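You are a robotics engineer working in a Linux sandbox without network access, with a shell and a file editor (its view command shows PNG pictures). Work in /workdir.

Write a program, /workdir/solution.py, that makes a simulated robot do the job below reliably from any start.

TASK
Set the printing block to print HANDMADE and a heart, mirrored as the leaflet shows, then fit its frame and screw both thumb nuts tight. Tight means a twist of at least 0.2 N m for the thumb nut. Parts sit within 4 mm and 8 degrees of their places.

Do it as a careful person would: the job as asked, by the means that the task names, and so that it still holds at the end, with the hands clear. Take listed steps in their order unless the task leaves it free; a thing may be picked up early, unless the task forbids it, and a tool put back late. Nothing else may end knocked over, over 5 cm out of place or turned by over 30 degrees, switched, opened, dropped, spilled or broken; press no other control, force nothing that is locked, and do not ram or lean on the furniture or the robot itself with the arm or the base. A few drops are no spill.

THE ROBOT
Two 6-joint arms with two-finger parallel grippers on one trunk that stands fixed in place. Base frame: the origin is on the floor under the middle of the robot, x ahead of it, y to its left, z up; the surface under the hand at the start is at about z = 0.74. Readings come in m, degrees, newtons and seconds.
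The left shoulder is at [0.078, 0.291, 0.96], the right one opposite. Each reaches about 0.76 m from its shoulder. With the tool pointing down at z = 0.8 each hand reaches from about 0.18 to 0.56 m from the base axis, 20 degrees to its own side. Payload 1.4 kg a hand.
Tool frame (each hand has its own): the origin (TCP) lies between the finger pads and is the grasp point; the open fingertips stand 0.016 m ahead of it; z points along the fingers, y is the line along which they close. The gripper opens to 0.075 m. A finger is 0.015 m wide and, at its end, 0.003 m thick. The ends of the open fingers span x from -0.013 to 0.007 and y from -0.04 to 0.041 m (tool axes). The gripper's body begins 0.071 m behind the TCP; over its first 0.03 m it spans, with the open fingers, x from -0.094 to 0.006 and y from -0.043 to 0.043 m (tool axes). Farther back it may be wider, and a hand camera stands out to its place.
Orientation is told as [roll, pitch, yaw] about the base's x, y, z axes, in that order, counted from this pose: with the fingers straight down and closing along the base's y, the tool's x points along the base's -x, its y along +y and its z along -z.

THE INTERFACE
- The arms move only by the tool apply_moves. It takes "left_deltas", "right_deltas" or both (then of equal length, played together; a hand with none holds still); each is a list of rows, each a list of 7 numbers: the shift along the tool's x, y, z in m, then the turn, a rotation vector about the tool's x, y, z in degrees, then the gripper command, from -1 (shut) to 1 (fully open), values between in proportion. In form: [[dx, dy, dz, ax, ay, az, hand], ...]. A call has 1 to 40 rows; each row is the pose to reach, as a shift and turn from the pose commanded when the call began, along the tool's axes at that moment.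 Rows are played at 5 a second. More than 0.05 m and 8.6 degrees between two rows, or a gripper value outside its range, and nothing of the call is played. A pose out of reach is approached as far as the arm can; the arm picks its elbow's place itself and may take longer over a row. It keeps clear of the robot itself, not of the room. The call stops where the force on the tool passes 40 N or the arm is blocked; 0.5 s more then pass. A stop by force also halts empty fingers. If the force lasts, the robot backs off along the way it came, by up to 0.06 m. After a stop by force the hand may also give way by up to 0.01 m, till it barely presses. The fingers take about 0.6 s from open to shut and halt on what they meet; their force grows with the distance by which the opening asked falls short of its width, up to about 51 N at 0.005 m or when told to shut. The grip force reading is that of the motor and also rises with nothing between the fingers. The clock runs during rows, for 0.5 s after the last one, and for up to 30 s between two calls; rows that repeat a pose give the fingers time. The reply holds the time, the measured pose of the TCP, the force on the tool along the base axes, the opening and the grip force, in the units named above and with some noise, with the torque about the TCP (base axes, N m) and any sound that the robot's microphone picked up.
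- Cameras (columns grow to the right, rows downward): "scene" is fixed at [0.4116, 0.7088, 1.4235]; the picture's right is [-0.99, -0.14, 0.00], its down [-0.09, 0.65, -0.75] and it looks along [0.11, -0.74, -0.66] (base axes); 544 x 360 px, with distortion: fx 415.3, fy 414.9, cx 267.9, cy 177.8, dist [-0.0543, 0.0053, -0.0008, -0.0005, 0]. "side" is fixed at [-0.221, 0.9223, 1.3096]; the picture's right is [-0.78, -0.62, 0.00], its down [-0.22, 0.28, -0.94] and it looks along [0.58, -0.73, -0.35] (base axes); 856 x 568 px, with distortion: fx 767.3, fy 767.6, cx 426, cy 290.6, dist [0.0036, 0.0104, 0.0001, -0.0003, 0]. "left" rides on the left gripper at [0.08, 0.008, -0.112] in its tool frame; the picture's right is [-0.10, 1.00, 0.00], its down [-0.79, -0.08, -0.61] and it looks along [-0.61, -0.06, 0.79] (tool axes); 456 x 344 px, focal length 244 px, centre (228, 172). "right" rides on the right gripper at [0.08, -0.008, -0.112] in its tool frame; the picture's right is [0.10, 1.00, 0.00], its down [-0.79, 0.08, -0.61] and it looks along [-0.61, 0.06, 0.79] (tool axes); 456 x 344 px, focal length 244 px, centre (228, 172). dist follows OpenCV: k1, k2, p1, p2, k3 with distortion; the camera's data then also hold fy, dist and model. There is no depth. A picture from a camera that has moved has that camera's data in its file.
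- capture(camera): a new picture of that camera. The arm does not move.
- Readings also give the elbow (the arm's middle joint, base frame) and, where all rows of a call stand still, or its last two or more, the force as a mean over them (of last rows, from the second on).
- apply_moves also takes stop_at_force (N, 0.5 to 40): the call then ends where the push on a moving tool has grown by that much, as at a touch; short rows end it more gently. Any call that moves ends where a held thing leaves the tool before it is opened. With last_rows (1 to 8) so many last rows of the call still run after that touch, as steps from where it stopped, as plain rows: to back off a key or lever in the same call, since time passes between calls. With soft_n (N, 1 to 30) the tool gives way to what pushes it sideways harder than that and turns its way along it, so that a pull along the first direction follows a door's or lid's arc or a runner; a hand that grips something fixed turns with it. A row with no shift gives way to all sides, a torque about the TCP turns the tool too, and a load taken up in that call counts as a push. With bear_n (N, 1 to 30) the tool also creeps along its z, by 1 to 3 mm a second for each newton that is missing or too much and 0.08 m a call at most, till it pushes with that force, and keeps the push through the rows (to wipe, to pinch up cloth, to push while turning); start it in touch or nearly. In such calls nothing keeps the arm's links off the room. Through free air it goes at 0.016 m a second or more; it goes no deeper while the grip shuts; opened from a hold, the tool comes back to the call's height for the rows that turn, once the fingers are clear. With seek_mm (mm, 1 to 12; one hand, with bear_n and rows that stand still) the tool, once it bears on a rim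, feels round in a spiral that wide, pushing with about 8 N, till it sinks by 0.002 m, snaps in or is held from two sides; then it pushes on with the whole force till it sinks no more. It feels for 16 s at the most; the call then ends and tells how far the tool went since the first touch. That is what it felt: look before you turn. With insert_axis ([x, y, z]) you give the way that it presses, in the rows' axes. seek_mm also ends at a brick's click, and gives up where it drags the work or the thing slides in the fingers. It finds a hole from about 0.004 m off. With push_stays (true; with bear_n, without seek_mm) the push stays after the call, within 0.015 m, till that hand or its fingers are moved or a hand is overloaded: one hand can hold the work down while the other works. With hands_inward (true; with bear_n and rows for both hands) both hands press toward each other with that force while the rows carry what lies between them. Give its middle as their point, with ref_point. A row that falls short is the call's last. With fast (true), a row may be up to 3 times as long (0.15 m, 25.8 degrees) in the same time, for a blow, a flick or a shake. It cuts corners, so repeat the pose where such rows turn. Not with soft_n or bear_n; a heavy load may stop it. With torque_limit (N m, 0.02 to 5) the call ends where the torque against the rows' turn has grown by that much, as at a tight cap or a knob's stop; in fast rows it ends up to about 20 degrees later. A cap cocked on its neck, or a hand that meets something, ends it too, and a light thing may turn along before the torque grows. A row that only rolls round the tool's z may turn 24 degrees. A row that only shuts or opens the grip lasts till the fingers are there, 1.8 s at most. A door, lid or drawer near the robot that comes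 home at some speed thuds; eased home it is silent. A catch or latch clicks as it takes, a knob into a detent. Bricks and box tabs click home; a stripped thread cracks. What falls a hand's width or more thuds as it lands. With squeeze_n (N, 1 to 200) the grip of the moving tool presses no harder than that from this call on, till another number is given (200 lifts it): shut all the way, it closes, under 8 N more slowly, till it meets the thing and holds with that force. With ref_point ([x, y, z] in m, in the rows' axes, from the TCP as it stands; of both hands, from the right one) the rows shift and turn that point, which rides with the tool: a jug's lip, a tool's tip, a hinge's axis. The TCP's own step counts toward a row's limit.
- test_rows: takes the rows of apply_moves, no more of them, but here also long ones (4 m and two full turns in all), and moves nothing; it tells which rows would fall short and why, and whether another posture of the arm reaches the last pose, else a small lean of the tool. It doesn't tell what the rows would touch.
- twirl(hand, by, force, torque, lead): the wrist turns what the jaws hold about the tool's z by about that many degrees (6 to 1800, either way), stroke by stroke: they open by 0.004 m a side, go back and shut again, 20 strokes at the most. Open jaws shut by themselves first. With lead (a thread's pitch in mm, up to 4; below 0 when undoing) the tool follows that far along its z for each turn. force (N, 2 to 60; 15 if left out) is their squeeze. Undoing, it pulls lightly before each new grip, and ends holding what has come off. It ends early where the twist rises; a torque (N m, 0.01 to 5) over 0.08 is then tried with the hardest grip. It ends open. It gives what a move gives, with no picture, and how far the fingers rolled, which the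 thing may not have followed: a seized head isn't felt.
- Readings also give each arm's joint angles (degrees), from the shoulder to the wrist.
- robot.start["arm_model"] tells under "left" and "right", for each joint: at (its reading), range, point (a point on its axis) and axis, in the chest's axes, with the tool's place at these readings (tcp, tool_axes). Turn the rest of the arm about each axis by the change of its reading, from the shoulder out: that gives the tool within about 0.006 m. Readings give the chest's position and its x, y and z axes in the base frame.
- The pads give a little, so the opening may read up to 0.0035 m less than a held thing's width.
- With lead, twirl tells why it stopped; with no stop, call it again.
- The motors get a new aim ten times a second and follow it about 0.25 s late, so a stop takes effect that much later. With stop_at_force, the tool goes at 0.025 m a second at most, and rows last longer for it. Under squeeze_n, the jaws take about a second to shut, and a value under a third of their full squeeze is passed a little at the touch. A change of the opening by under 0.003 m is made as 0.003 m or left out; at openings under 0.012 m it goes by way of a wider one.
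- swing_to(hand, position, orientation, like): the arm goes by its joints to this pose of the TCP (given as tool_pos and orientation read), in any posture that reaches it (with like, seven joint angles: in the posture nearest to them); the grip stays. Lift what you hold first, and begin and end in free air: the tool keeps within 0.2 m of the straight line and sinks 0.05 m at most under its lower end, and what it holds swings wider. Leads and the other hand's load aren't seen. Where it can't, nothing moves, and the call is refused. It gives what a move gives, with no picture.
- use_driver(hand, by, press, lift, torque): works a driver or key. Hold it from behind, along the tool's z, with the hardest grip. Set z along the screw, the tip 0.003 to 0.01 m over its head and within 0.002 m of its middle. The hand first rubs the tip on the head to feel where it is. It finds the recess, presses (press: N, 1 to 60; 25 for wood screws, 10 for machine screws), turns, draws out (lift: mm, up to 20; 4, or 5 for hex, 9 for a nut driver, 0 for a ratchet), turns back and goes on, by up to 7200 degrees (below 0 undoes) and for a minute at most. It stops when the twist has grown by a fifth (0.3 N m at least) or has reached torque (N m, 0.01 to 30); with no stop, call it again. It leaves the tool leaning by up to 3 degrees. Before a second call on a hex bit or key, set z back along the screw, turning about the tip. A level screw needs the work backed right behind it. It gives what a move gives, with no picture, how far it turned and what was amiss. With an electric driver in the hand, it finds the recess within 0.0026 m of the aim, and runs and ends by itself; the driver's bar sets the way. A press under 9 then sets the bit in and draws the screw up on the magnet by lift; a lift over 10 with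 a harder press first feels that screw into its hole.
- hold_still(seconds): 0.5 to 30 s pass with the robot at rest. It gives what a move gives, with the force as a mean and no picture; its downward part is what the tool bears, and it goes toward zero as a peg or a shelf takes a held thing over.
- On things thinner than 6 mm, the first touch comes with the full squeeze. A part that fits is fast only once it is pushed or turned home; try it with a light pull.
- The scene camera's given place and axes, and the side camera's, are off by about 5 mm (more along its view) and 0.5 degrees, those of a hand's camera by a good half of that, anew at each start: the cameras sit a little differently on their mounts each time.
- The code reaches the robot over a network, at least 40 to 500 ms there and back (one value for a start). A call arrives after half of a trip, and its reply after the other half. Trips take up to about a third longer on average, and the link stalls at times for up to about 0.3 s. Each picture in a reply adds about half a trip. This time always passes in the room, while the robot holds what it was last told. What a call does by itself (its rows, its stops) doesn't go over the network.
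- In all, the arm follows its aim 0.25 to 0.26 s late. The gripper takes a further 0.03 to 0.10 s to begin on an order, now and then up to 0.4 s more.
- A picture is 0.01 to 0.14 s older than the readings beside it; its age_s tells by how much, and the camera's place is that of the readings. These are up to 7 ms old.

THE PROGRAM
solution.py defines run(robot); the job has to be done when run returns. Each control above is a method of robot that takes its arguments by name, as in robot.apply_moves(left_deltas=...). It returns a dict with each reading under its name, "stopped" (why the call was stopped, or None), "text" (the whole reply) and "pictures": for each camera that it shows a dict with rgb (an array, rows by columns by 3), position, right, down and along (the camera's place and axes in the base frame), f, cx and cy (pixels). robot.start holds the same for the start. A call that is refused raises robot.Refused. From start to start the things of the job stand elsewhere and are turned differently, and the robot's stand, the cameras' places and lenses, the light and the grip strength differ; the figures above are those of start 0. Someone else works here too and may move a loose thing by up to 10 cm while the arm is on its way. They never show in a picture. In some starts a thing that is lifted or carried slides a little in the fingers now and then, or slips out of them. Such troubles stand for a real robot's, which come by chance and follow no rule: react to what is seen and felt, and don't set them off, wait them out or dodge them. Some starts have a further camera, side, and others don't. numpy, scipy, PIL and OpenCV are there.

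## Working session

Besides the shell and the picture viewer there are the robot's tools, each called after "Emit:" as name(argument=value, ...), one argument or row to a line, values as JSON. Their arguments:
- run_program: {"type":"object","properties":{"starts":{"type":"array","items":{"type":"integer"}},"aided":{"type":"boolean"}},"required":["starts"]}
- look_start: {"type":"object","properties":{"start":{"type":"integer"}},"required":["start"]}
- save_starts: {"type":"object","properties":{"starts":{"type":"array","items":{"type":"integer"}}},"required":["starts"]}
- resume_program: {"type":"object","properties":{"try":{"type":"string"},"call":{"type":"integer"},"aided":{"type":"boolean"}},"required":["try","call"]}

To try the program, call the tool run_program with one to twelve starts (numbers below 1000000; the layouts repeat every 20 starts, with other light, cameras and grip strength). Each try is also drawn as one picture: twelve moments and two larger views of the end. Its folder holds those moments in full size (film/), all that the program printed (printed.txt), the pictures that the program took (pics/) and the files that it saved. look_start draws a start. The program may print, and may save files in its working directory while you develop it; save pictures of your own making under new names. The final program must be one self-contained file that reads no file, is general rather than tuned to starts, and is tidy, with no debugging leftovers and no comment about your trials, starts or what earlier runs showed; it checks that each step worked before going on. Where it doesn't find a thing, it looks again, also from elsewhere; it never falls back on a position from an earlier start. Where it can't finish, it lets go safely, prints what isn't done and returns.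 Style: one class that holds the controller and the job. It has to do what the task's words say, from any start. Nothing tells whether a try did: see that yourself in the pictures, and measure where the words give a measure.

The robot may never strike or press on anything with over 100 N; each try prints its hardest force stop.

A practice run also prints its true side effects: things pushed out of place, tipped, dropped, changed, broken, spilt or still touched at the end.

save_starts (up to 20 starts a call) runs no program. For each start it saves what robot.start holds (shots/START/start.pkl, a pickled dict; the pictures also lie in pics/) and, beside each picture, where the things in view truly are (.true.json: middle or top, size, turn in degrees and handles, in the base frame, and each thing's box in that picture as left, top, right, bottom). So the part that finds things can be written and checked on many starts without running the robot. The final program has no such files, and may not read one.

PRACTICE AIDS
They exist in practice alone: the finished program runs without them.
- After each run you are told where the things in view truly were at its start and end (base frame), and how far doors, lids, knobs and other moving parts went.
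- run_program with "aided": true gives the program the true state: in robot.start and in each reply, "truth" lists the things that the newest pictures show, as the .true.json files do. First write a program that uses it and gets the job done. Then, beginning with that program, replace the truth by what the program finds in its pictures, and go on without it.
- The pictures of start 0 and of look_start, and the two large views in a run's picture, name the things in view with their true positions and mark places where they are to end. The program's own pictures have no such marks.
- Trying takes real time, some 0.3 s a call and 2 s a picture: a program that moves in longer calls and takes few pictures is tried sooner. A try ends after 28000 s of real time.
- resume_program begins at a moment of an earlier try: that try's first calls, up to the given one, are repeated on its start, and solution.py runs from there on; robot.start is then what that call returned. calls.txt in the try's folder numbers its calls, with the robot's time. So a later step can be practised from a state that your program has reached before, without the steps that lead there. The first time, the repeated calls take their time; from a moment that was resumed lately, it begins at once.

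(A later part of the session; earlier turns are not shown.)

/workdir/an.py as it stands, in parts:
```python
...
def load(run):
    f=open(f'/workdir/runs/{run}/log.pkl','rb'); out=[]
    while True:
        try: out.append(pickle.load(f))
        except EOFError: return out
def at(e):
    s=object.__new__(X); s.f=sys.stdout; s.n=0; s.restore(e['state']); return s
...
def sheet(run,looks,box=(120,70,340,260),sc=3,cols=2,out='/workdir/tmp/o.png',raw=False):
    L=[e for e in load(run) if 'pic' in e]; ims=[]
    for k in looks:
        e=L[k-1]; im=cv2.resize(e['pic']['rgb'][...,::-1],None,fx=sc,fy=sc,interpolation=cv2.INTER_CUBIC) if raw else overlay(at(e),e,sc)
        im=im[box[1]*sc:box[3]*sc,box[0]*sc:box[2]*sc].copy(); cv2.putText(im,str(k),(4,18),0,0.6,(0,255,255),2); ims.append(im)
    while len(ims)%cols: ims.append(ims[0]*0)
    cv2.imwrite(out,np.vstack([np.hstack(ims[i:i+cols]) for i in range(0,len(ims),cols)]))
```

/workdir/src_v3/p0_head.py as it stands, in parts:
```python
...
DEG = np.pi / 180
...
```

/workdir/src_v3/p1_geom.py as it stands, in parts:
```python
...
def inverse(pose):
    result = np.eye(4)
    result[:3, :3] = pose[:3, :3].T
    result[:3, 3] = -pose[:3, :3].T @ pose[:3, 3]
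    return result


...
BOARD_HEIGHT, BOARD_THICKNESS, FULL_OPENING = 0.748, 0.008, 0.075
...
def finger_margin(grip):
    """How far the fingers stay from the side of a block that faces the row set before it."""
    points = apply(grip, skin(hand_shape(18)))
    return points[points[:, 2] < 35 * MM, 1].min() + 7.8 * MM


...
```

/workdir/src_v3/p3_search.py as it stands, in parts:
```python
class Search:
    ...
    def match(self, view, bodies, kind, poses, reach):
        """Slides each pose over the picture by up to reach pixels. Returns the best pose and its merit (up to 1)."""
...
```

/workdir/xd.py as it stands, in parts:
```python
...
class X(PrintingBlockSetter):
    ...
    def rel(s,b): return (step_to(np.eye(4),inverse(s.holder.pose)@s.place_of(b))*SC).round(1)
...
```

```bash
cd /workdir && awk '$1>=130 && $1<=166' runs/023_start5/trace.txt | cut -c1-260; echo; awk '$1>=158 && $1<=202' runs/023_start7/trace.txt | cut -c1-260
```

```text
130 look 36 r True 292 0.85 inn [-0.9  1.2 -0.2 -0.   0.1  0.2] 0.6s  [('block', 'K', 30, 0.49, False)]
130 STEP set the D in place 7 t280 wall 380
130 PLAN block D left psi 2 slant 40 tilt 0 cost 0.00 None 0.1s
131   move r 23 t286 miss [-0.2  1.3  2.5 -0.1  0.1  0.2] open 31.3 F [ 2.  0. -1.] Tz -0.06  
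132   move l 31 t293 miss [ 0.9 -1.   1.5 -0.1 -0.3  0.1] open 31.3 F [-1.  2.  1.] Tz -0.02  
133 look 37 l True 210 0.86 inn [-0.2 -0.4 -0.2  0.2  0.1 -0.1] 0.7s  
134   move l 6 t296 miss [ 0.5 -0.1 -0.1  0.2 -0.1 -0. ] open 31.3 F [-1.  1.  2.] Tz -0.09  
135   move l 2 t298 miss [ 0.6 -0.2 -0.5  0.1 -0.2 -0. ] open 17.3 F [-4.  7.  2.] Tz -0.03  
136   move l 6 t300 miss [ 0.6 -0.3  1.8 -0.1 -0.4 -0. ] open 17.3 F [ 0.  1. -4.] Tz 0.04  
137   move l 28 t306 miss [-0.1  0.1 -3.2 -0.1  0.1 -0.1] open 17.3 F [-6.  1.  0.] Tz 0.05  
138 look 38 l True 243 0.94 inn [-0.4 -0.7  0.  -0.   0.3 -0.2] 0.4s ('held', 16, 0.62, array([-0.3,  0.2, -0.5,  0.1,  0.4,  0.1])) 
139   move l 5 t309 miss [-2.7  0.9 -0.3  0.2  0.7  0.3] open 17.3 F [1. 0. 1.] Tz -0.03  
140   move l 2 t310 miss [-0.5  0.3 -0.7  0.2  0.5  0.3] open 17.3 F [-6.  2.  1.] Tz -0.02  
141 look 39 l True 221 0.87 inn [-0.3  0.2 -0.2 -0.   0.1 -0. ] 0.4s ('held', 14, 0.64, array([ 0.1,  0. , -0.4, -0. ,  0.4, -0. ])) 
142   move l 29 t317 miss [ 2.2 -1.8  4.3 -1.3 -0.7 -0.5] open 17.3 F [-7.  4.  8.] Tz 0.05  
143   move l 6 t319 miss [ 0.7 -0.9  1.4 -1.  -0.2 -0.6] open 17.3 F [ 2. -1. -4.] Tz 0.02  
144 look 40 l True 205 0.93 inn [ 0.1 -0.1  0.4 -0.   0.   0. ] 0.4s ('held', 15, 0.6, array([ 0. ,  0. , -0.2,  0. , -0.1,  0.1])) 
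145   move l 7 t322 miss [ 0.2  0.5 -0.3 -0.1 -0.6 -0.2] open 17.3 F [ 6. -1. -2.] Tz -0.01  
146 look 41 l True 222 0.86 inn [ 0.2 -0.1  0.   0.   0.  -0. ] 0.4s ('held', 15, 0.51, array([ 0.1,  0. , -0.1, -0. ,  0.4, -0. ])) [('block', 'D', 15, 0.51, False)]
147   move l 29 t329 miss [ 2.6 -1.9  4.7 -0.7 -0.5 -0.4] open 17.3 F [-6.  3.  7.] Tz 0.09  
148   move l 6 t331 miss [ 0.7 -0.6  1.1 -0.5 -0.1 -0.6] open 17.3 F [ 0. -2. -3.] Tz 0.05  
149 look 42 l True 207 0.94 inn [-0.5 -0.1 -0.1 -0.   0.1  0. ] 0.1s ('held', 15, 0.73, array([ 0.1,  0. , -0.2, -0. ,  0.1,  0.1])) 
150   move l 7 t334 miss [ 0.8  0.2  0.5  0.1 -0.1 -0.4] open 17.3 F [ 5. -1. -2.] Tz -0.02  
151 look 43 l True 223 0.83 inn [ 0.1  0.1  0.4 -0.  -0.   0. ] 0.4s ('held', 14, 0.43, array([ 0. ,  0. , -0.1, -0. ,  0.1, -0. ])) [('block', 'D', 14, 0.43, False)]
152   move l 29 t341 miss [ 2.  -2.8  5.  -0.9 -0.6 -0.2] open 17.3 F [-6.  4.  9.] Tz 0.05  
153   move l 6 t343 miss [ 0.7 -0.6  0.2 -0.6 -0.2 -0.3] open 17.3 F [ 0. -0. -4.] Tz 0.06  
154 look 44 l True 219 0.94 inn [-0.4 -0.4 -0.1 -0.   0.1 -0. ] 0.1s ('held', 15, 0.73, array([ 0.1,  0. , -0.1,  0. ,  0.1,  0.1])) 
155   move l 7 t345 miss [0.8 0.2 1.  0.  0.1 0.2] open 17.3 F [ 5. -1. -2.] Tz 0.01  
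156 look 45 l True 223 0.83 inn [ 0.   0.3  0.1  0.  -0.1 -0.1] 0.4s ('held', 14, 0.43, array([-0. , -0. ,  0. ,  0. ,  0.1, -0.1])) [('block', 'D', 14, 0.43, False)]
157   move l 29 t352 miss [ 2.1 -2.2  4.5 -1.1 -0.6 -0.3] open 17.3 F [-7.  4.  9.] Tz 0.07  
158   move l 6 t354 miss [ 0.  -1.4  0.6 -0.8 -0.2 -0.2] open 17.3 F [ 1. -2. -3.] Tz 0.02  
159 look 46 l True 222 0.93 inn [-0.   0.3 -0.1 -0.   0.1  0.1] 0.3s ('held', 15, 0.6, array([ 0.1,  0. , -0.1, -0. , -0.1,  0.1])) 
159 TROUBLE the block did not enter the slot
159 STEP set the D in place 7 t354 wall 525
160   move l 6 t357 miss [-0.1 -1.   0.1 -0.8 -0.2 -0.2] open 17.3 F [ 1. -1. -4.] Tz 0.03  
161   move l 6 t359 miss [-2.9 -1.9 -0.5 -0.2  0.5 -0.2] open 17.3 F [-4.  1.  2.] Tz -0.02  
162 look 47 l True 155 0.8 inn [-0.7 -0.2 -0.2  0.1 -0.1 -0. ] 0.9s ('held', 16, 0.75, array([ 0.1,  0. ,  0. , -0. ,  0.2,  0.1])) [('frame', None, 26, 0.58, False)]
163   move l 5 t362 miss [-1.  -0.8  0.7 -0.1  0.5 -0. ] open 17.3 F [-4.  1.  5.] Tz 0.01  
164   move l 2 t364 miss [-1.4 -1.4  1.5 -0.2  0.5 -0.1] open 31.3 F [ 0. -0.  0.] Tz -0.01  
165   move l 6 t366 miss [ 2.2 -0.4  0.  -0.2  0.1 -0. ] open 31.3 F [ 0. -1. -3.] Tz -0.04  
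166 look 48 l True 175 0.83 inn [-0.   0.4 -0.  -0.   0.   0. ] 0.1s  
166 PLAN block D left psi -88 slant 25 tilt 0 cost 0.00 None 0.1s

158 look 43 l True 211 0.91 inn [-0.6 -0.4 -0.2  0.1 -0.   0. ] 0.1s  
158 STEP set the E in place 8 t353 wall 453
158 PLAN block E left psi -86 slant 25 tilt -0 cost 0.00 None 0.1s
159   move l 16 t358 miss [ 1.7 -2.4  1.7 -0.3 -0.8 -0. ] open 31.3 F [-0.  0.  2.] Tz -0.07  
160 look 44 l True 91 0.91 inn [-1.1 -0.6  0.1 -0.  -0.1 -0.1] 0.9s  
161   move l 6 t361 miss [-0.4  0.   0.2  0.4  0.2  0.2] open 31.3 F [-0.  1.  2.] Tz 0.07  
162   move l 2 t363 miss [-0.5  0.3 -0.7  0.1  0.5  0.1] open 17.2 F [-1.  0.  2.] Tz 0.05  
163   move l 6 t365 miss [ 1.5  1.8 -0.5 -0.1  0.2  0.2] open 17.2 F [-2.  1. -3.] Tz 0.04  
164   move l 40 t373 miss [-1.4  0.4 -0.6  0.1  0.2 -0.6] open 17.2 F [ 6. -4. -1.] Tz -0.01  
165   move l 8 t376 miss [-1.6  0.9 -0.5  0.2  0.3 -0.3] open 17.2 F [-0.  0. -2.] Tz -0.04  
166 look 45 l True 179 0.89 inn [ 1.   0.6 -0.2 -0.2  0.1  0. ] 0.4s ('held', 18, 1.0, array([-0.5, -0.1, -0.7,  0. ,  0.5,  0.1])) [('block', 'T', 14, 0.52, False)]
167   move l 5 t378 miss [-0.  -0.2  0.2  0.  -0.1 -0.4] open 17.2 F [ 4. -1.  0.] Tz -0.04  
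168 look 46 l True 153 0.87 inn [ 0.   1.   0.  -0.   0.1  0. ] 0.5s ('held', 14, 0.5, array([ 0. ,  0. , -0.1, -0.1, -0. ,  0. ])) [('block', 'E', 14, 0.5, False)]
169   move l 29 t380 miss [ -0.3   4.5  12.4  -0.  -10.6  -0.9] open 17.2 F [-5.  4.  2.] Tz -0.09  
170   move l 6 t382 miss [ -4.5   4.5  15.2  -0.2 -11.   -1. ] open 17.2 F [ 4. -1. -2.] Tz -0.05  
171 look 47 l True 160 0.89 inn [0.6 1.5 0.  0.1 0.  0.2] 0.7s ('held', 19, 0.68, array([-0. , -0. , -0.1, -0. , -0.1, -0.1])) 
172   move l 7 t385 miss [ -2.6   5.5  14.2   0.5 -10.1  -1.2] open 17.2 F [ 4. -3. -1.] Tz -0.1  
173   move l 2 t386 miss [ 3.3  3.2 13.2  0.5 -7.3 -0.8] open 17.2 F [-5.  3.  1.] Tz -0.06  
174   move l 2 t388 miss [ 2.8  2.8  5.5 -0.  -3.6 -0.4] open 17.2 F [-6.  4. -0.] Tz -0.07  
175   move l 2 t389 miss [ 1.   2.3  2.5  0.2 -1.6 -0.3] open 17.2 F [-5.  3.  0.] Tz -0.1  
176 look 48 l True 156 0.82 inn [-1.1 -2.7  0.5 -0.1 -0.1 -0.4] 0.5s ('held', 14, 0.5, array([ 0. ,  0. , -0. , -0.1, -0.1,  0. ])) [('block', 'E', 14, 0.5, False)]
177   move l 28 t391 miss [ -3.1   6.   14.5   0.4 -10.6  -1. ] open 17.2 F [-2.  2.  1.] Tz -0.05  
178   move l 6 t393 miss [ -7.6   6.2  14.4   0.4 -10.4  -0.9] open 17.2 F [ 1. -2. -4.] Tz -0.13  
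179 look 49 l True 163 0.82 inn [ 0.5  1.1 -0.5  0.   0.1  0.1] 0.5s ('held', 16, 0.5, array([-0.1,  0. , -0. ,  0. , -0.1, -0. ])) [('block', 'E', 16, 0.5, False)]
180   move l 7 t396 miss [-4.4  8.2 14.5  0.2 -9.4 -0.8] open 17.2 F [ 6. -2. -2.] Tz -0.11  
181   move l 2 t397 miss [ 1.9  4.8 12.3  0.5 -6.8 -0.6] open 17.2 F [-6.  3.  1.] Tz -0.08  
182   move l 2 t398 miss [ 1.1  3.3  6.3 -0.2 -3.4 -0.3] open 17.2 F [-6.  4.  1.] Tz -0.05  
183   move l 2 t399 miss [ 0.9  1.6  3.   0.1 -1.6 -0.2] open 17.2 F [-5.  3.  1.] Tz -0.08  
184 look 50 l True 153 0.85 inn [-0.6 -1.4  0.7 -0.  -0.2 -0.3] 0.5s ('held', 13, 0.62, array([ 0. ,  0. , -0. , -0.1, -0.1,  0. ])) 
185   move l 28 t401 miss [ -3.4   6.9  14.3   0.3 -10.6  -0.8] open 17.2 F [-4.  4.  2.] Tz -0.11  
186   move l 6 t403 miss [ -9.7   8.   15.9   0.4 -10.5  -0.7] open 17.2 F [ 0. -1. -4.] Tz -0.09  
187 look 51 l True 178 0.83 inn [ 0.2  1.5 -0.8 -0.   0.2  0.2] 0.5s ('held', 20, 0.63, array([-0.,  0., -0., -0., -0., -0.])) 
188   move l 7 t405 miss [-5.3  7.3 15.   0.4 -5.  -0.5] open 17.2 F [ 5. -3. -2.] Tz -0.05  
189   move l 2 t406 miss [ 2.2  4.7 13.1  0.2 -4.5 -0.3] open 17.2 F [-5.  3.  0.] Tz -0.06  
190   move l 2 t407 miss [ 1.1  1.7  7.1  0.2 -2.3 -0.4] open 17.2 F [-6.  3.  1.] Tz -0.1  
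191   move l 2 t408 miss [ 1.1  0.9  3.2  0.2 -1.  -0.3] open 17.2 F [-6.  3.  1.] Tz -0.06  
192 look 52 l True 153 0.84 inn [-0.2 -1.7  0.8 -0.  -0.2 -0.2] 0.5s ('held', 15, 0.6, array([ 0. , -0. , -0.1,  0. , -0.1,  0. ])) 
193   move l 28 t410 miss [-4.6  3.1 10.9 -0.3 -9.8 -0.7] open 17.2 F [-6.  4.  1.] Tz -0.13  
194   move l 6 t412 miss [ -8.    3.   13.1  -0.6 -10.3  -0.7] open 17.2 F [ 1.  0. -2.] Tz -0.05  
195 look 53 l True 169 0.87 inn [ 0.4  1.5 -0.9 -0.   0.1  0.2] 0.1s ('held', 18, 0.72, array([-0.1,  0. , -0. , -0. , -0.2,  0. ])) 
195 TROUBLE the block did not enter the slot
195 STEP set the E in place 8 t412 wall 527
196   move l 6 t415 miss [-14.9   5.2  13.   -0.5 -10.1  -0.8] open 17.2 F [ 3. -1. -2.] Tz -0.09  
197   move l 9 t418 miss [-3.6  4.3 -0.8  0.5 -5.7  1. ] open 17.2 F [-4.  2.  1.] Tz 0.05  
198 look 54 l True 109 0.72 inn [-0.4  1.2  0.2 -0.1 -0.   0.1] 1.3s ('held', 20, 1.0, array([ 0.1, -0. ,  0.1,  0.1,  0.1,  0. ])) 
199   move l 5 t421 miss [-0.   0.3  2.  -0.  -3.3  0.8] open 17.2 F [1. 0. 6.] Tz 0.0  
200   move l 2 t422 miss [ 0.1  0.6  0.8 -0.1 -3.2  1. ] open 31.3 F [-5.  2.  2.] Tz -0.03  
201   move l 6 t424 miss [-1.   1.3  1.3 -0.1 -3.   1. ] open 31.3 F [ 0. -1. -3.] Tz 0.01  
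202 look 55 l True 132 0.83 inn [ 0.3 -1.3 -0.1 -0.  -0.2 -0.1] 0.1s  
202 PLAN block E left psi -91 slant 25 tilt -0 cost 0.00 None 0.1s
```

```bash
cd /workdir && ls runs/023_start7; sed -n 166,173p runs/023_start7/calls.txt | cut -c1-700; cat > t18.py <<'E'
exec(open('an.py').read())
L=load('023_start7'); e=[e for e in L if e['n']==168][-1]; s=at(e); a=s.arms[0]
print(a.joints/DEG, a.aim/DEG, a.command/DEG); print(a.limits.T/DEG)
e=[e for e in L if e['n']==171][-1]; s=at(e); a=s.arms[0]
print(a.joints/DEG, a.aim/DEG, a.command/DEG)
print(a.held.pose[:3,3]*1e3, s.holder.pose[:3,3]*1e3)
E
python3 t18.py
```

```text
calls.txt
film
film.png
log.pkl
pics
printed.txt
solution.py
trace.txt
166 375.9 s capture
167 378.1 s apply_moves
168 378.3 s capture
169 380.4 s apply_moves
170 382.4 s apply_moves
171 382.5 s capture
172 385.4 s apply_moves
173 386.5 s apply_moves
[ -27.3   40.7   74.6 -114.7   29.   116.7] [ -27.3   40.9   74.3 -114.3   29.   117.1] [ -27.5   40.4   74.6 -114.9   29.6  117.4]
[[-173.   -88.    12.  -254.2  -88.  -118. ]
 [ 148.   118.   161.3  -78.2   88.   118. ]]
[ -27.9   39.4   73.  -111.7   29.2  116.7] [-26.2  51.   54.5 -95.6  24.3 115.6] [-26.   50.6  54.4 -95.1  24.2 115. ]
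[15.1 -0.  27.2] [475.3  81.1  -0. ]
```

```bash
cd /workdir && grep -rhi -E "short|out of reach" runs/*/printed.txt runs/*/trace.txt | cut -c1-400 | sort | uniq -c | sort -rn | head -20; nproc; cat t15.py; cat tr.py
```

```text
      1 left hand out of reach, approached as far as the arm can: row 8 (row 8: joint 4 at its end (1 is at the shoulder); short by 0.019 m and 0.0 degrees)
      1 An attempt to find the kit failed: a pose is out of reach.
      1 10 TROUBLE a pose is out of reach
2
import re,sys,glob,numpy as np
np.set_printoptions(precision=1,suppress=True,linewidth=200)
for f in sorted(glob.glob('runs/02[2-9]_*/trace.txt')):
    if len(sys.argv)>1 and not any(a in f for a in sys.argv[1:]): continue
    L=open(f).read().split('\n'); out={'l':[],'r':[]}
    for i,l in enumerate(L):
        m=re.match(r'(\d+)\s+move (\w) (\d+) t(\d+) miss \[([^\]]*)\]',l)
        if m and int(m[3])>=8 and i+1<len(L) and 'look' in L[i+1]:
            v=np.array(m[5].split(),float); inn=re.search(r'inn \[([^\]]*)\]',L[i+1]); 
            out[m[2]].append((np.linalg.norm(v[:3]),int(m[1]),int(m[3]),np.linalg.norm(np.array(inn[1].split(),float)[:3])))
    for a in 'lr':
        o=np.array(out[a])
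        if len(o): print(f[5:16],a,len(o),np.percentile(o[:,0],[50,90]),[(int(x[1]),int(x[2]),round(x[0],1),round(x[3],1)) for x in sorted(out[a])[::-1][:4]])
"""tr.py RUN: prints when things truly moved between pictures (other than a few mm)"""
exec(open('an.py').read())
for run in sys.argv[1:]:
    L=[e for e in load(run) if 'pic' in e]; last=None
    for k,e in enumerate(L):
        h=[t for t in e['truth'] or [] if 'holder' in t['name']]
        if h:
            c=np.r_[np.array(h[0]['centre'][:2])*1e3,h[0]['yaw']]
            if last is not None and np.abs(c-last).max()>2: print(run,'look',k+1,'call',e['n'],last,'->',c)
            last=c
```

```bash
cd /workdir && cat t13.py; python3 t13.py 023_start5 2>&1 | tail -32
```

```text
exec(open('an.py').read())
for run in sys.argv[1:]:
    L=[e for e in load(run) if 'pic' in e]
    for k,e in enumerate(L):
        s=at(e); arm=s.arms[e['arm']=='right']; b=arm.held
        if not b or b.kind!='block': continue
        T=e['truth']; h=[t for t in T if 'holder' in t['name']]
        if not h: continue
        P=s.place_of(b); c=apply(P,[0,0,0.018]); hc=s.holder.pose[:3,3]
        t=min([t for t in T if 'block' in t['name']],key=lambda t:np.linalg.norm(np.array(t['centre'])-c-[0,0,BOARD_HEIGHT]))
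        d=(c-hc)-(np.array(t['centre'])-np.r_[h[0]['centre'][:2],BOARD_HEIGHT])
        print(run,k+1,e['n'],e['arm'][0],b.letter,'err',d*1e3,'est tilt xy',np.arcsin(P[:2,2])/DEG,'%.1f'%(tilt_of(P)/DEG),'true',t['tilt'],b.shown,round(b.agreement,2))
print(t)
023_start5 8 24 r H err [-2.  -1.1  0.1] est tilt xy [1. 0.] 1.0 true 0 13 0.67
023_start5 11 36 l H err [-0.9 -2.4 -0. ] est tilt xy [-10.1  -1.6] 10.3 true 10 13 0.92
023_start5 12 38 l H err [-0.3 -1.9  0.1] est tilt xy [-14.9  -0.4] 14.9 true 15 13 0.92
023_start5 15 50 l A err [ 0.2 -1.5  0.8] est tilt xy [-10.1  -1.2] 10.2 true 11 12 0.83
023_start5 16 52 l A err [-0.  -1.2  0.4] est tilt xy [-15.2  -0.2] 15.2 true 16 10 0.8
023_start5 19 67 l N err [-0.7  0.7  2.1] est tilt xy [-10.1  -0. ] 10.1 true 10 9 0.89
023_start5 20 69 l N err [-0.8  1.4  1.8] est tilt xy [-14.9  -0.3] 14.9 true 15 8 1.0
023_start5 23 81 l D err [-0.3 -0.   1. ] est tilt xy [-9.9 -0.5] 9.9 true 10 15 0.93
023_start5 24 83 l D err [-0.4  0.   1.1] est tilt xy [-15.3  -0. ] 15.3 true 15 13 0.92
023_start5 27 96 r M err [-0.1  1.3 -0.6] est tilt xy [-10.6   0.7] 10.7 true 11 18 0.61
023_start5 28 98 r M err [-0.4  1.5  0. ] est tilt xy [-14.9  -0.1] 14.9 true 15 15 0.73
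023_start5 31 111 r A err [-0.4  2.  -0.2] est tilt xy [-10.2   0.6] 10.2 true 10 19 0.79
023_start5 32 113 r A err [-0.6  1.6 -0. ] est tilt xy [-14.9  -0.4] 14.9 true 15 14 0.71
023_start5 35 126 r D err [-1.6 -0.3  1.8] est tilt xy [-0.3 -0.3] 0.4 true 0 14 0.93
023_start5 38 138 l D err [ 0.2 -0.1  0.1] est tilt xy [-9.6 -0.6] 9.6 true 10 16 0.62
023_start5 39 141 l D err [0.4 0.1 0.7] est tilt xy [-14.4  -1.3] 14.5 true 15 14 0.64
023_start5 40 144 l D err [0.1 0.6 1. ] est tilt xy [-4.2  0.9] 4.3 true 5 15 0.6
023_start5 41 146 l D err [-0.4 -0.2  0.2] est tilt xy [-15.5  -0.9] 15.6 true 16 15 0.51
023_start5 42 149 l D err [-0.4  0.8  1. ] est tilt xy [-4.1  0.3] 4.1 true 5 15 0.73
023_start5 43 151 l D err [0.1 0.7 0.3] est tilt xy [-15.1  -0.7] 15.1 true 16 14 0.43
023_start5 44 154 l D err [-0.4  0.6  1.1] est tilt xy [-4.1  0.4] 4.1 true 5 15 0.73
023_start5 45 156 l D err [ 0.  -0.1  0.5] est tilt xy [-14.9  -0.7] 14.9 true 15 14 0.43
023_start5 46 159 l D err [ 0.3 -0.5  0.5] est tilt xy [-4.2  0.8] 4.3 true 5 15 0.6
023_start5 47 162 l D err [-0.8  0.7  0.2] est tilt xy [ 0.4 -0. ] 0.4 true 2 16 0.75
023_start5 50 173 l D err [ 0.2 -0.8  0.3] est tilt xy [-10.7  -1.1] 10.7 true 11 12 0.83
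023_start5 51 175 l D err [ 0.3 -1.3  0.9] est tilt xy [-14.9  -0.8] 14.9 true 15 12 0.83
023_start5 54 188 r E err [ 0.  -0.7  0.6] est tilt xy [ 0.1 -0.2] 0.2 true 1 16 0.93
023_start5 57 203 l E err [-0.1  0.1 -0.7] est tilt xy [-9.5 -0.5] 9.5 true 9 14 0.5
023_start5 58 205 l E err [-0.   0.   0.1] est tilt xy [-14.3  -1. ] 14.3 true 14 13 0.62
023_start5 61 222 l heart err [ 0.8 -0.7  0.5] est tilt xy [-9.9 -0.4] 9.9 true 10 11 0.82
023_start5 62 224 l heart err [-0.3 -0.9  0.5] est tilt xy [-14.6  -0.6] 14.6 true 14 11 1.0
{'name': 'heart block', 'centre': [0.468, 0.126, 0.801], 'size': [0.016, 0.024, 0.036], 'yaw': -88.0, 'tilt': 14, 'foot_top_z': [0.78, 0.821]}
```

```bash
cd /workdir && cat > t19.py <<'E'
exec(open('an.py').read())
L=[e for e in load('023_start5') if 'pic' in e]
for k in (38,39,40,41,42,50,51):
    e=L[k-1]; s=at(e); b=s.arms[0].held; T=e['truth']; h=[t for t in T if 'holder' in t['name']][0]
    print(k,s.rel(b),[(t['name'],(np.array(t['centre'])-np.r_[h['centre'][:2],BOARD_HEIGHT])*1e3,t['yaw']-h['yaw']) for t in T if t['name'][0] in 'AD' and t['centre'][2]>.77], finger_margin(inverse(b.pose))*1e3)
sheet('023_start5',[39,40,41,42])
E
python3 t19.py
```

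```text
38 [ 1.8 40.  59.3  0.2 -9.6 -0.5] [] 2.7442925014895683
39 [  1.6  41.5  33.3   0.6 -14.5   0.4] [] 2.662046582794179
40 [ 0.7 31.3 36.  -1.1 -4.2 -0.6] [] 2.4933185604936208
41 [  3.1  41.   33.8   0.3 -15.6  -0.1] [] 2.5469819609217312
42 [ 0.1 31.7 35.1 -0.4 -4.1 -0.6] [] 2.43784664577984
50 [  4.3  41.4  63.6   0.6 -10.7  -0. ] [] 4.151882069936403
51 [  1.7  41.9  33.5   0.2 -14.9  -0.2] [] 4.0024213427501785
```

View /workdir/tmp/o.png

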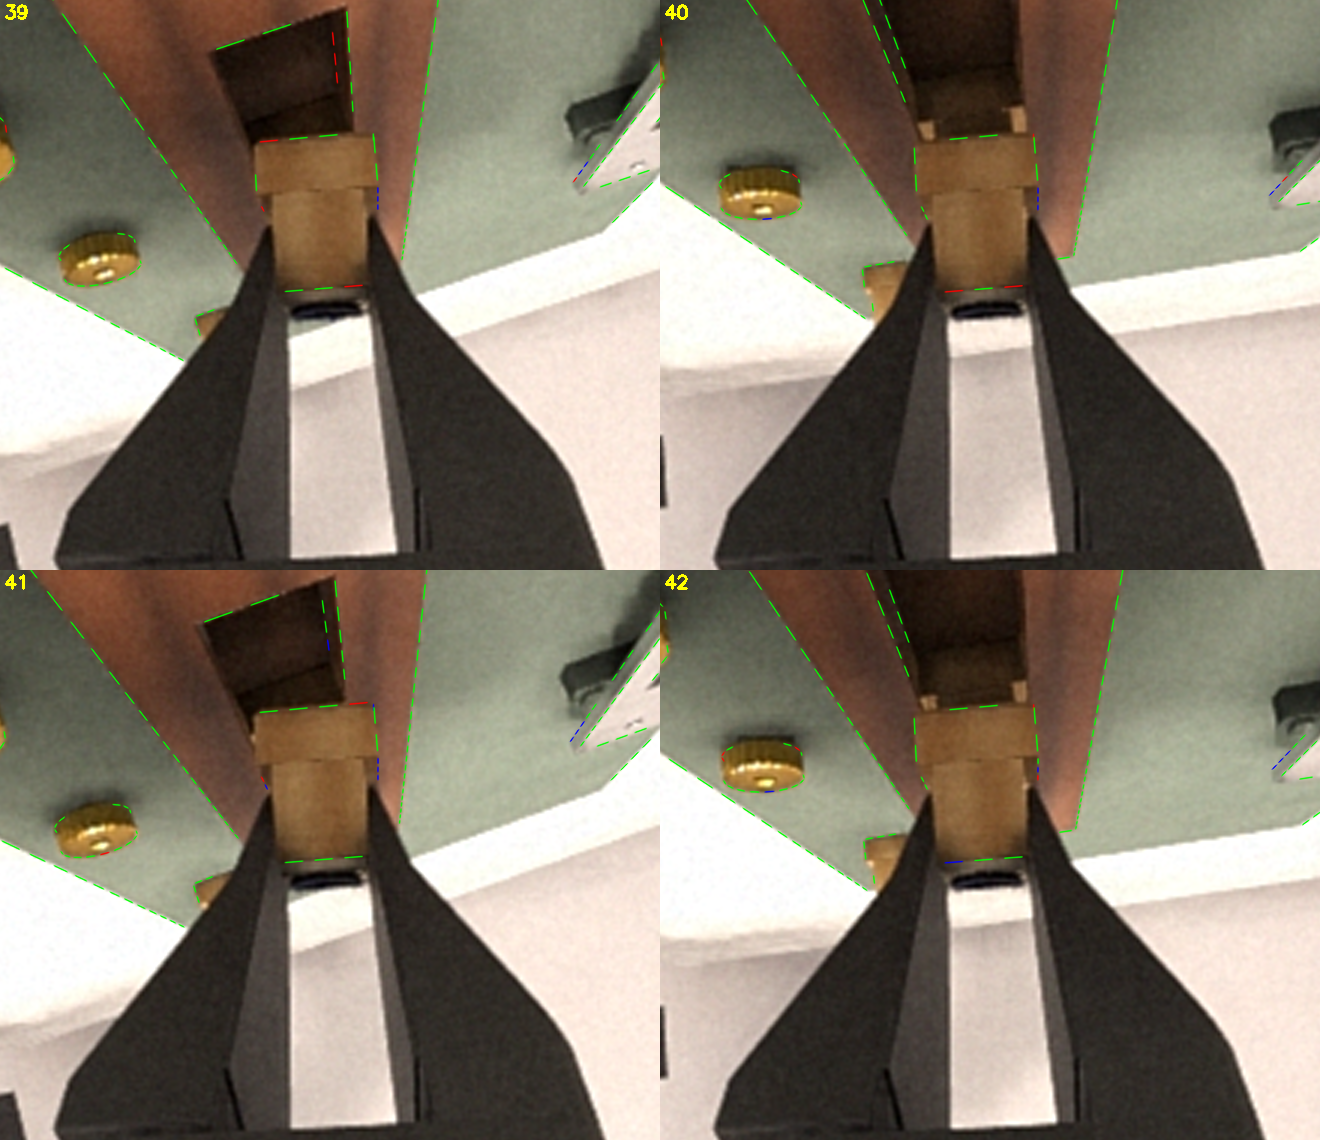

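```bash
cd /workdir && cat > t20.py <<'E'
import re,sys,glob
for f in sys.argv[1:]:
    L=open(f'runs/{f}/trace.txt').read().split('\n'); step=plan=''
    for i,l in enumerate(L):
        if 'STEP' in l: step=l.split('STEP')[1][:24]
        if 'PLAN' in l: plan=' '.join(l.split()[4:9])
        m=re.match(r'(\d+)\s+move (\w) (2[6-9]|3[0-3]) t(\d+) miss (\[[^\]]*\]) open 1\S+ F (\[[^\]]*\])',l)
        if m and 'look' in L[i-1] and 'place' in step:
            n=re.search(r'miss (\[[^\]]*\]).*F (\[[^\]]*\])',L[i+1])
            print(f[-1],m[1],step,plan,m[5],m[6],'|',n and n[1],n and n[2])
E
python3 t20.py 023_start4 023_start5 023_start7 022_start2 | cut -c1-200
```

```text
4 27  set the H in place 1 t3 right psi 95 slant 25 [ 2.5  0.9  1.1  0.4 -1.  -0. ] [-6. -3.  1.] | [0.3 1.1 0.8 0.1 0.1 0.1] [-7. -4.  1.]
4 42  set the A in place 2 t7 left psi -88 slant 25 [ 3.2  0.2  1.4 -0.4 -0.8  0.1] [-3.  2.  1.] | [ 0.6 -0.3  1.8 -0.3 -0.4 -0.1] [-10.   4.   1.]
4 56  set the N in place 3 t1 left psi -93 slant 25 [ 2.8 -0.6  0.3  0.1 -0.7  0.1] [-7.  3.  1.] | [-0.1 -1.1  0.2 -0.   0.  -0.1] [-7.  4.  2.]
4 74  set the D in place 4 t1 left psi -85 slant 25 [ 2.7 -1.2  0.6  0.1 -0.8  0.1] [-6.  4.  1.] | [ 0.6 -0.9  0.8 -0.   0.1 -0.1] [-8.  3.  2.]
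4 115  set the M in place 5 t2 left psi -90 slant 25 [ 3.2 -0.7  0.7  0.1 -1.   0.2] [-6.  3. -0.] | [ 0.8 -0.4  0.6  0.2 -0.3  0.2] [-8.  2.  1.]
4 131  set the A in place 6 t2 right psi 93 slant 25 [ 2.7  0.6  0.7  0.2 -0.7 -0.4] [-8. -6.  1.] | [ 0.2  1.2  0.4  0.5 -0.  -0.3] [-9. -7.  2.]
4 158  set the D in place 7 t3 left psi -0 slant 40 [ 2.4 -1.5  1.7 -0.5 -0.9  0.1] [-5.  2.  2.] | [-0.  -1.3  1.  -0.2 -0.3  0.2] [-6.  2.  3.]
4 188  set the E in place 8 t4 left psi -0 slant 40 [ 3.  -0.5  2.3 -0.3 -0.6  0. ] [-6.  2.  1.] | [ 0.6 -1.   1.9 -0.  -0.1  0.1] [-5.  1.  2.]
4 207  set the heart in place  left psi 90 slant 25 [ 2.2  0.  -0.3  0.  -0.6 -0.1] [-6.  2.  0.] | [-0.4  0.1  0.2 -0.  -0.   0.1] [-7.  2.  2.]
5 39  set the H in place 1 t5 left psi -87 slant 25 [ 2.5 -1.7 -0.2 -0.6 -0.8 -0.2] [-7.  4.  1.] | [ 0.2 -2.   0.3 -0.3 -0.2 -0.1] [-8.  4.  2.]
5 53  set the A in place 2 t9 left psi -85 slant 25 [ 3.2 -1.1  1.7 -0.5 -0.7 -0.1] [-7.  3.  0.] | [ 0.4 -1.1  1.  -0.3 -0.3 -0. ] [-8.  3.  2.]
5 70  set the N in place 3 t1 left psi -91 slant 25 [ 2.6  0.4  1.5  0.  -1.  -0.1] [-7.  4.  1.] | [ 0.2 -0.2  2.4 -0.  -0.3 -0. ] [-7.  5.  3.]
5 84  set the D in place 4 t1 left psi -84 slant 25 [ 3.2 -0.5  0.5 -0.2 -0.9 -0.1] [-7.  2.  1.] | [ 0.4 -0.8  1.1 -0.2 -0.1  0.1] [-7.  4.  4.]
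5 99  set the M in place 5 t1 right psi 89 slant 25 [ 2.1  0.5  1.8  0.4 -0.7 -0.1] [-8. -5.  2.] | [ 0.   0.6  0.2  0.4 -0.1 -0.1] [-9. -5.  1.]
5 114  set the A in place 6 t2 right psi 96 slant 25 [ 2.6  1.2  2.4  0.5 -0.9  0.3] [-6. -4.  1.] | [ 0.2  0.8  0.5  0.1 -0.1  0.4] [-10.  -6.   1.]
5 142  set the D in place 7 t2 left psi 2 slant 40 [ 2.2 -1.8  4.3 -1.3 -0.7 -0.5] [-7.  4.  8.] | [ 0.7 -0.9  1.4 -1.  -0.2 -0.6] [ 2. -1. -4.]
5 147  set the D in place 7 t2 left psi 2 slant 40 [ 2.6 -1.9  4.7 -0.7 -0.5 -0.4] [-6.  3.  7.] | [ 0.7 -0.6  1.1 -0.5 -0.1 -0.6] [ 0. -2. -3.]
5 152  set the D in place 7 t2 left psi 2 slant 40 [ 2.  -2.8  5.  -0.9 -0.6 -0.2] [-6.  4.  9.] | [ 0.7 -0.6  0.2 -0.6 -0.2 -0.3] [ 0. -0. -4.]
5 157  set the D in place 7 t2 left psi 2 slant 40 [ 2.1 -2.2  4.5 -1.1 -0.6 -0.3] [-7.  4.  9.] | [ 0.  -1.4  0.6 -0.8 -0.2 -0.2] [ 1. -2. -3.]
5 176  set the D in place 7 t3 left psi -88 slant 25 [ 2.8 -1.1  0.8 -0.2 -1.1 -0.2] [-6.  1.  1.] | [-0.4 -1.3  1.2  0.  -0.5 -0.2] [-7.  2.  2.]
5 206  set the E in place 8 t4 left psi 2 slant 40 [ 2.2 -0.9  1.2 -0.3 -0.5 -0.1] [-6.  1.  2.] | [ 0.3  0.3  0.3  0.2 -0.1  0.1] [-6.  1.  2.]
5 225  set the heart in place  left psi 92 slant 25 [ 3.3 -0.8  0.5 -0.1 -1.  -0.2] [-5.  2.  1.] | [ 0.3 -0.2  0.9 -0.2 -0.4 -0.1] [-7.  2.  3.]
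7 39  set the H in place 1 t5 left psi -1 slant 25 [ 3.2 -1.5  2.  -0.5 -0.9  0.1] [-7.  3.  1.] | [ 1.1 -1.4  1.1 -0.1 -0.3 -0. ] [-8.  3. -0.]
7 53  set the A in place 2 t9 left psi -89 slant 25 [ 2.8 -1.7  1.  -0.1 -1.   0.1] [-6.  3.  0.] | [ 0.5 -0.6  0.5 -0.4 -0.5  0.2] [-7.  3.  2.]
7 67  set the N in place 3 t1 left psi -94 slant 25 [ 3.1 -0.5  0.5 -0.3 -1.1  0. ] [-6.  2. -0.] | [ 1.  -0.8  0.6 -0.1  0.2 -0.2] [-7.  3.  2.]
7 83  set the D in place 4 t1 left psi -86 slant 25 [ 2.9 -0.9  0.4  0.  -1.2  0.1] [-6.  2.  0.] | [ 0.4 -0.8  1.5 -0.2 -0.4 -0.1] [-6.  3.  3.]
7 97  set the M in place 5 t1 left psi -94 slant 40 [ 3.  -0.4  1.   0.1 -0.9  0. ] [-6.  0.  2.] | [ 0.5 -0.4  0.6  0.1 -0.1 -0.1] [-6.  1.  2.]
7 127  set the A in place 6 t2 left psi -91 slant 25 [ 3.  -0.6 -0.5  0.1 -0.8 -0.1] [-6.  2.  0.] | [ 0.5 -1.1  0.9 -0.  -0.2  0. ] [-7.  2.  3.]
7 154  set the D in place 7 t3 left psi -2 slant 25 [ 3.2 -0.7  0.4 -0.2 -0.9 -0.2] [-1. -1.  1.] | [ 1.  -0.7  0.8 -0.3 -0.1 -0. ] [-8.  1.  2.]
7 169  set the E in place 8 t3 left psi -86 slant 25 [ -0.3   4.5  12.4  -0.  -10.6  -0.9] [-5.  4.  2.] | [ -4.5   4.5  15.2  -0.2 -11.   -1. ] [ 4. -1. -2.]
7 177  set the E in place 8 t3 left psi -86 slant 25 [ -3.1   6.   14.5   0.4 -10.6  -1. ] [-2.  2.  1.] | [ -7.6   6.2  14.4   0.4 -10.4  -0.9] [ 1. -2. -4.]
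7 185  set the E in place 8 t3 left psi -86 slant 25 [ -3.4   6.9  14.3   0.3 -10.6  -0.8] [-4.  4.  2.] | [ -9.7   8.   15.9   0.4 -10.5  -0.7] [ 0. -1. -4.]
7 193  set the E in place 8 t3 left psi -86 slant 25 [-4.6  3.1 10.9 -0.3 -9.8 -0.7] [-6.  4.  1.] | [ -8.    3.   13.1  -0.6 -10.3  -0.7] [ 1.  0. -2.]
7 216  set the E in place 8 t4 left psi -91 slant 25 [ 2.9 -0.9  0.7 -0.  -0.7 -0. ] [-6. -0.  1.] | [ 0.  -0.5  0.2 -0.1 -0.2 -0.1] [-6.  1.  1.]
7 232  set the heart in place  left psi 89 slant 25 [ 2.7  0.3  0.5  0.  -0.8  0. ] [-7.  0.  1.] | [ 0.3 -0.1  1.2  0.1  0.   0. ] [-7.  1.  3.]
2 27  set the H in place 1 t2 right psi 95 slant 25 [ 2.6  1.6  0.8  0.3 -0.7  0.2] [-7. -5.  1.] | [ 0.2  0.9  0.4  0.1 -0.1  0. ] [-8. -5.  1.]
2 45  set the A in place 2 t6 left psi -89 slant 25 [ 3.4 -0.9 -0.3 -0.1 -0.3  0.2] [-6.  2.  1.] | [ 1.1 -0.8  1.1 -0.2  0.4 -0. ] [-1. -1.  2.]
2 62  set the N in place 3 t9 left psi -94 slant 25 [ 2.5 -0.3  1.6 -0.  -0.8  0.2] [-5.  4.  4.] | [ 0.1  0.   1.8 -0.1 -0.4  0.1] [-7.  4.  4.]
2 76  set the D in place 4 t1 left psi -86 slant 25 [ 2.7 -0.  -0.2  0.1 -1.1  0. ] [ 0. -1.  1.] | [ 0.7  0.   0.9 -0.  -0.2  0.2] [-7.  3.  3.]
2 92  set the M in place 5 t1 left psi -95 slant 40 [ 3.1  0.6  0.6  0.2 -0.8  0.2] [-6.  2.  2.] | [ 0.6  0.7  0.9  0.2 -0.3  0. ] [-7.  2.  1.]
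2 109  set the A in place 6 t1 left psi -88 slant 40 [ 3.  -0.2  1.3 -0.  -0.8 -0.1] [-6. -1.  1.] | [ 0.3 -1.2  3.  -0.6 -0.  -0.1] [-6.  1.  2.]
2 138  set the D in place 7 t2 left psi -1 slant 40 [ 2.9 -0.9  0.6  0.1 -1.1  0.1] [-5.  0.  2.] | [ 0.3 -0.4  0.6  0.  -0.2  0.1] [-7. -1.  1.]
2 180  set the E in place 8 t3 left psi -92 slant 25 [ 2.6 -0.9  1.6 -0.2 -0.8  0. ] [-6.  2.  1.] | [ 0.2 -1.3  1.8 -0.3 -0.3  0.1] [-7.  2.  1.]
2 196  set the heart in place  left psi 89 slant 25 [ 3.1  0.4 -0.2  0.1 -0.8  0.1] [-6.  1.  1.] | [ 0.5 -0.1  0.8 -0.1  0.   0.1] [-6.  2.  5.]
```

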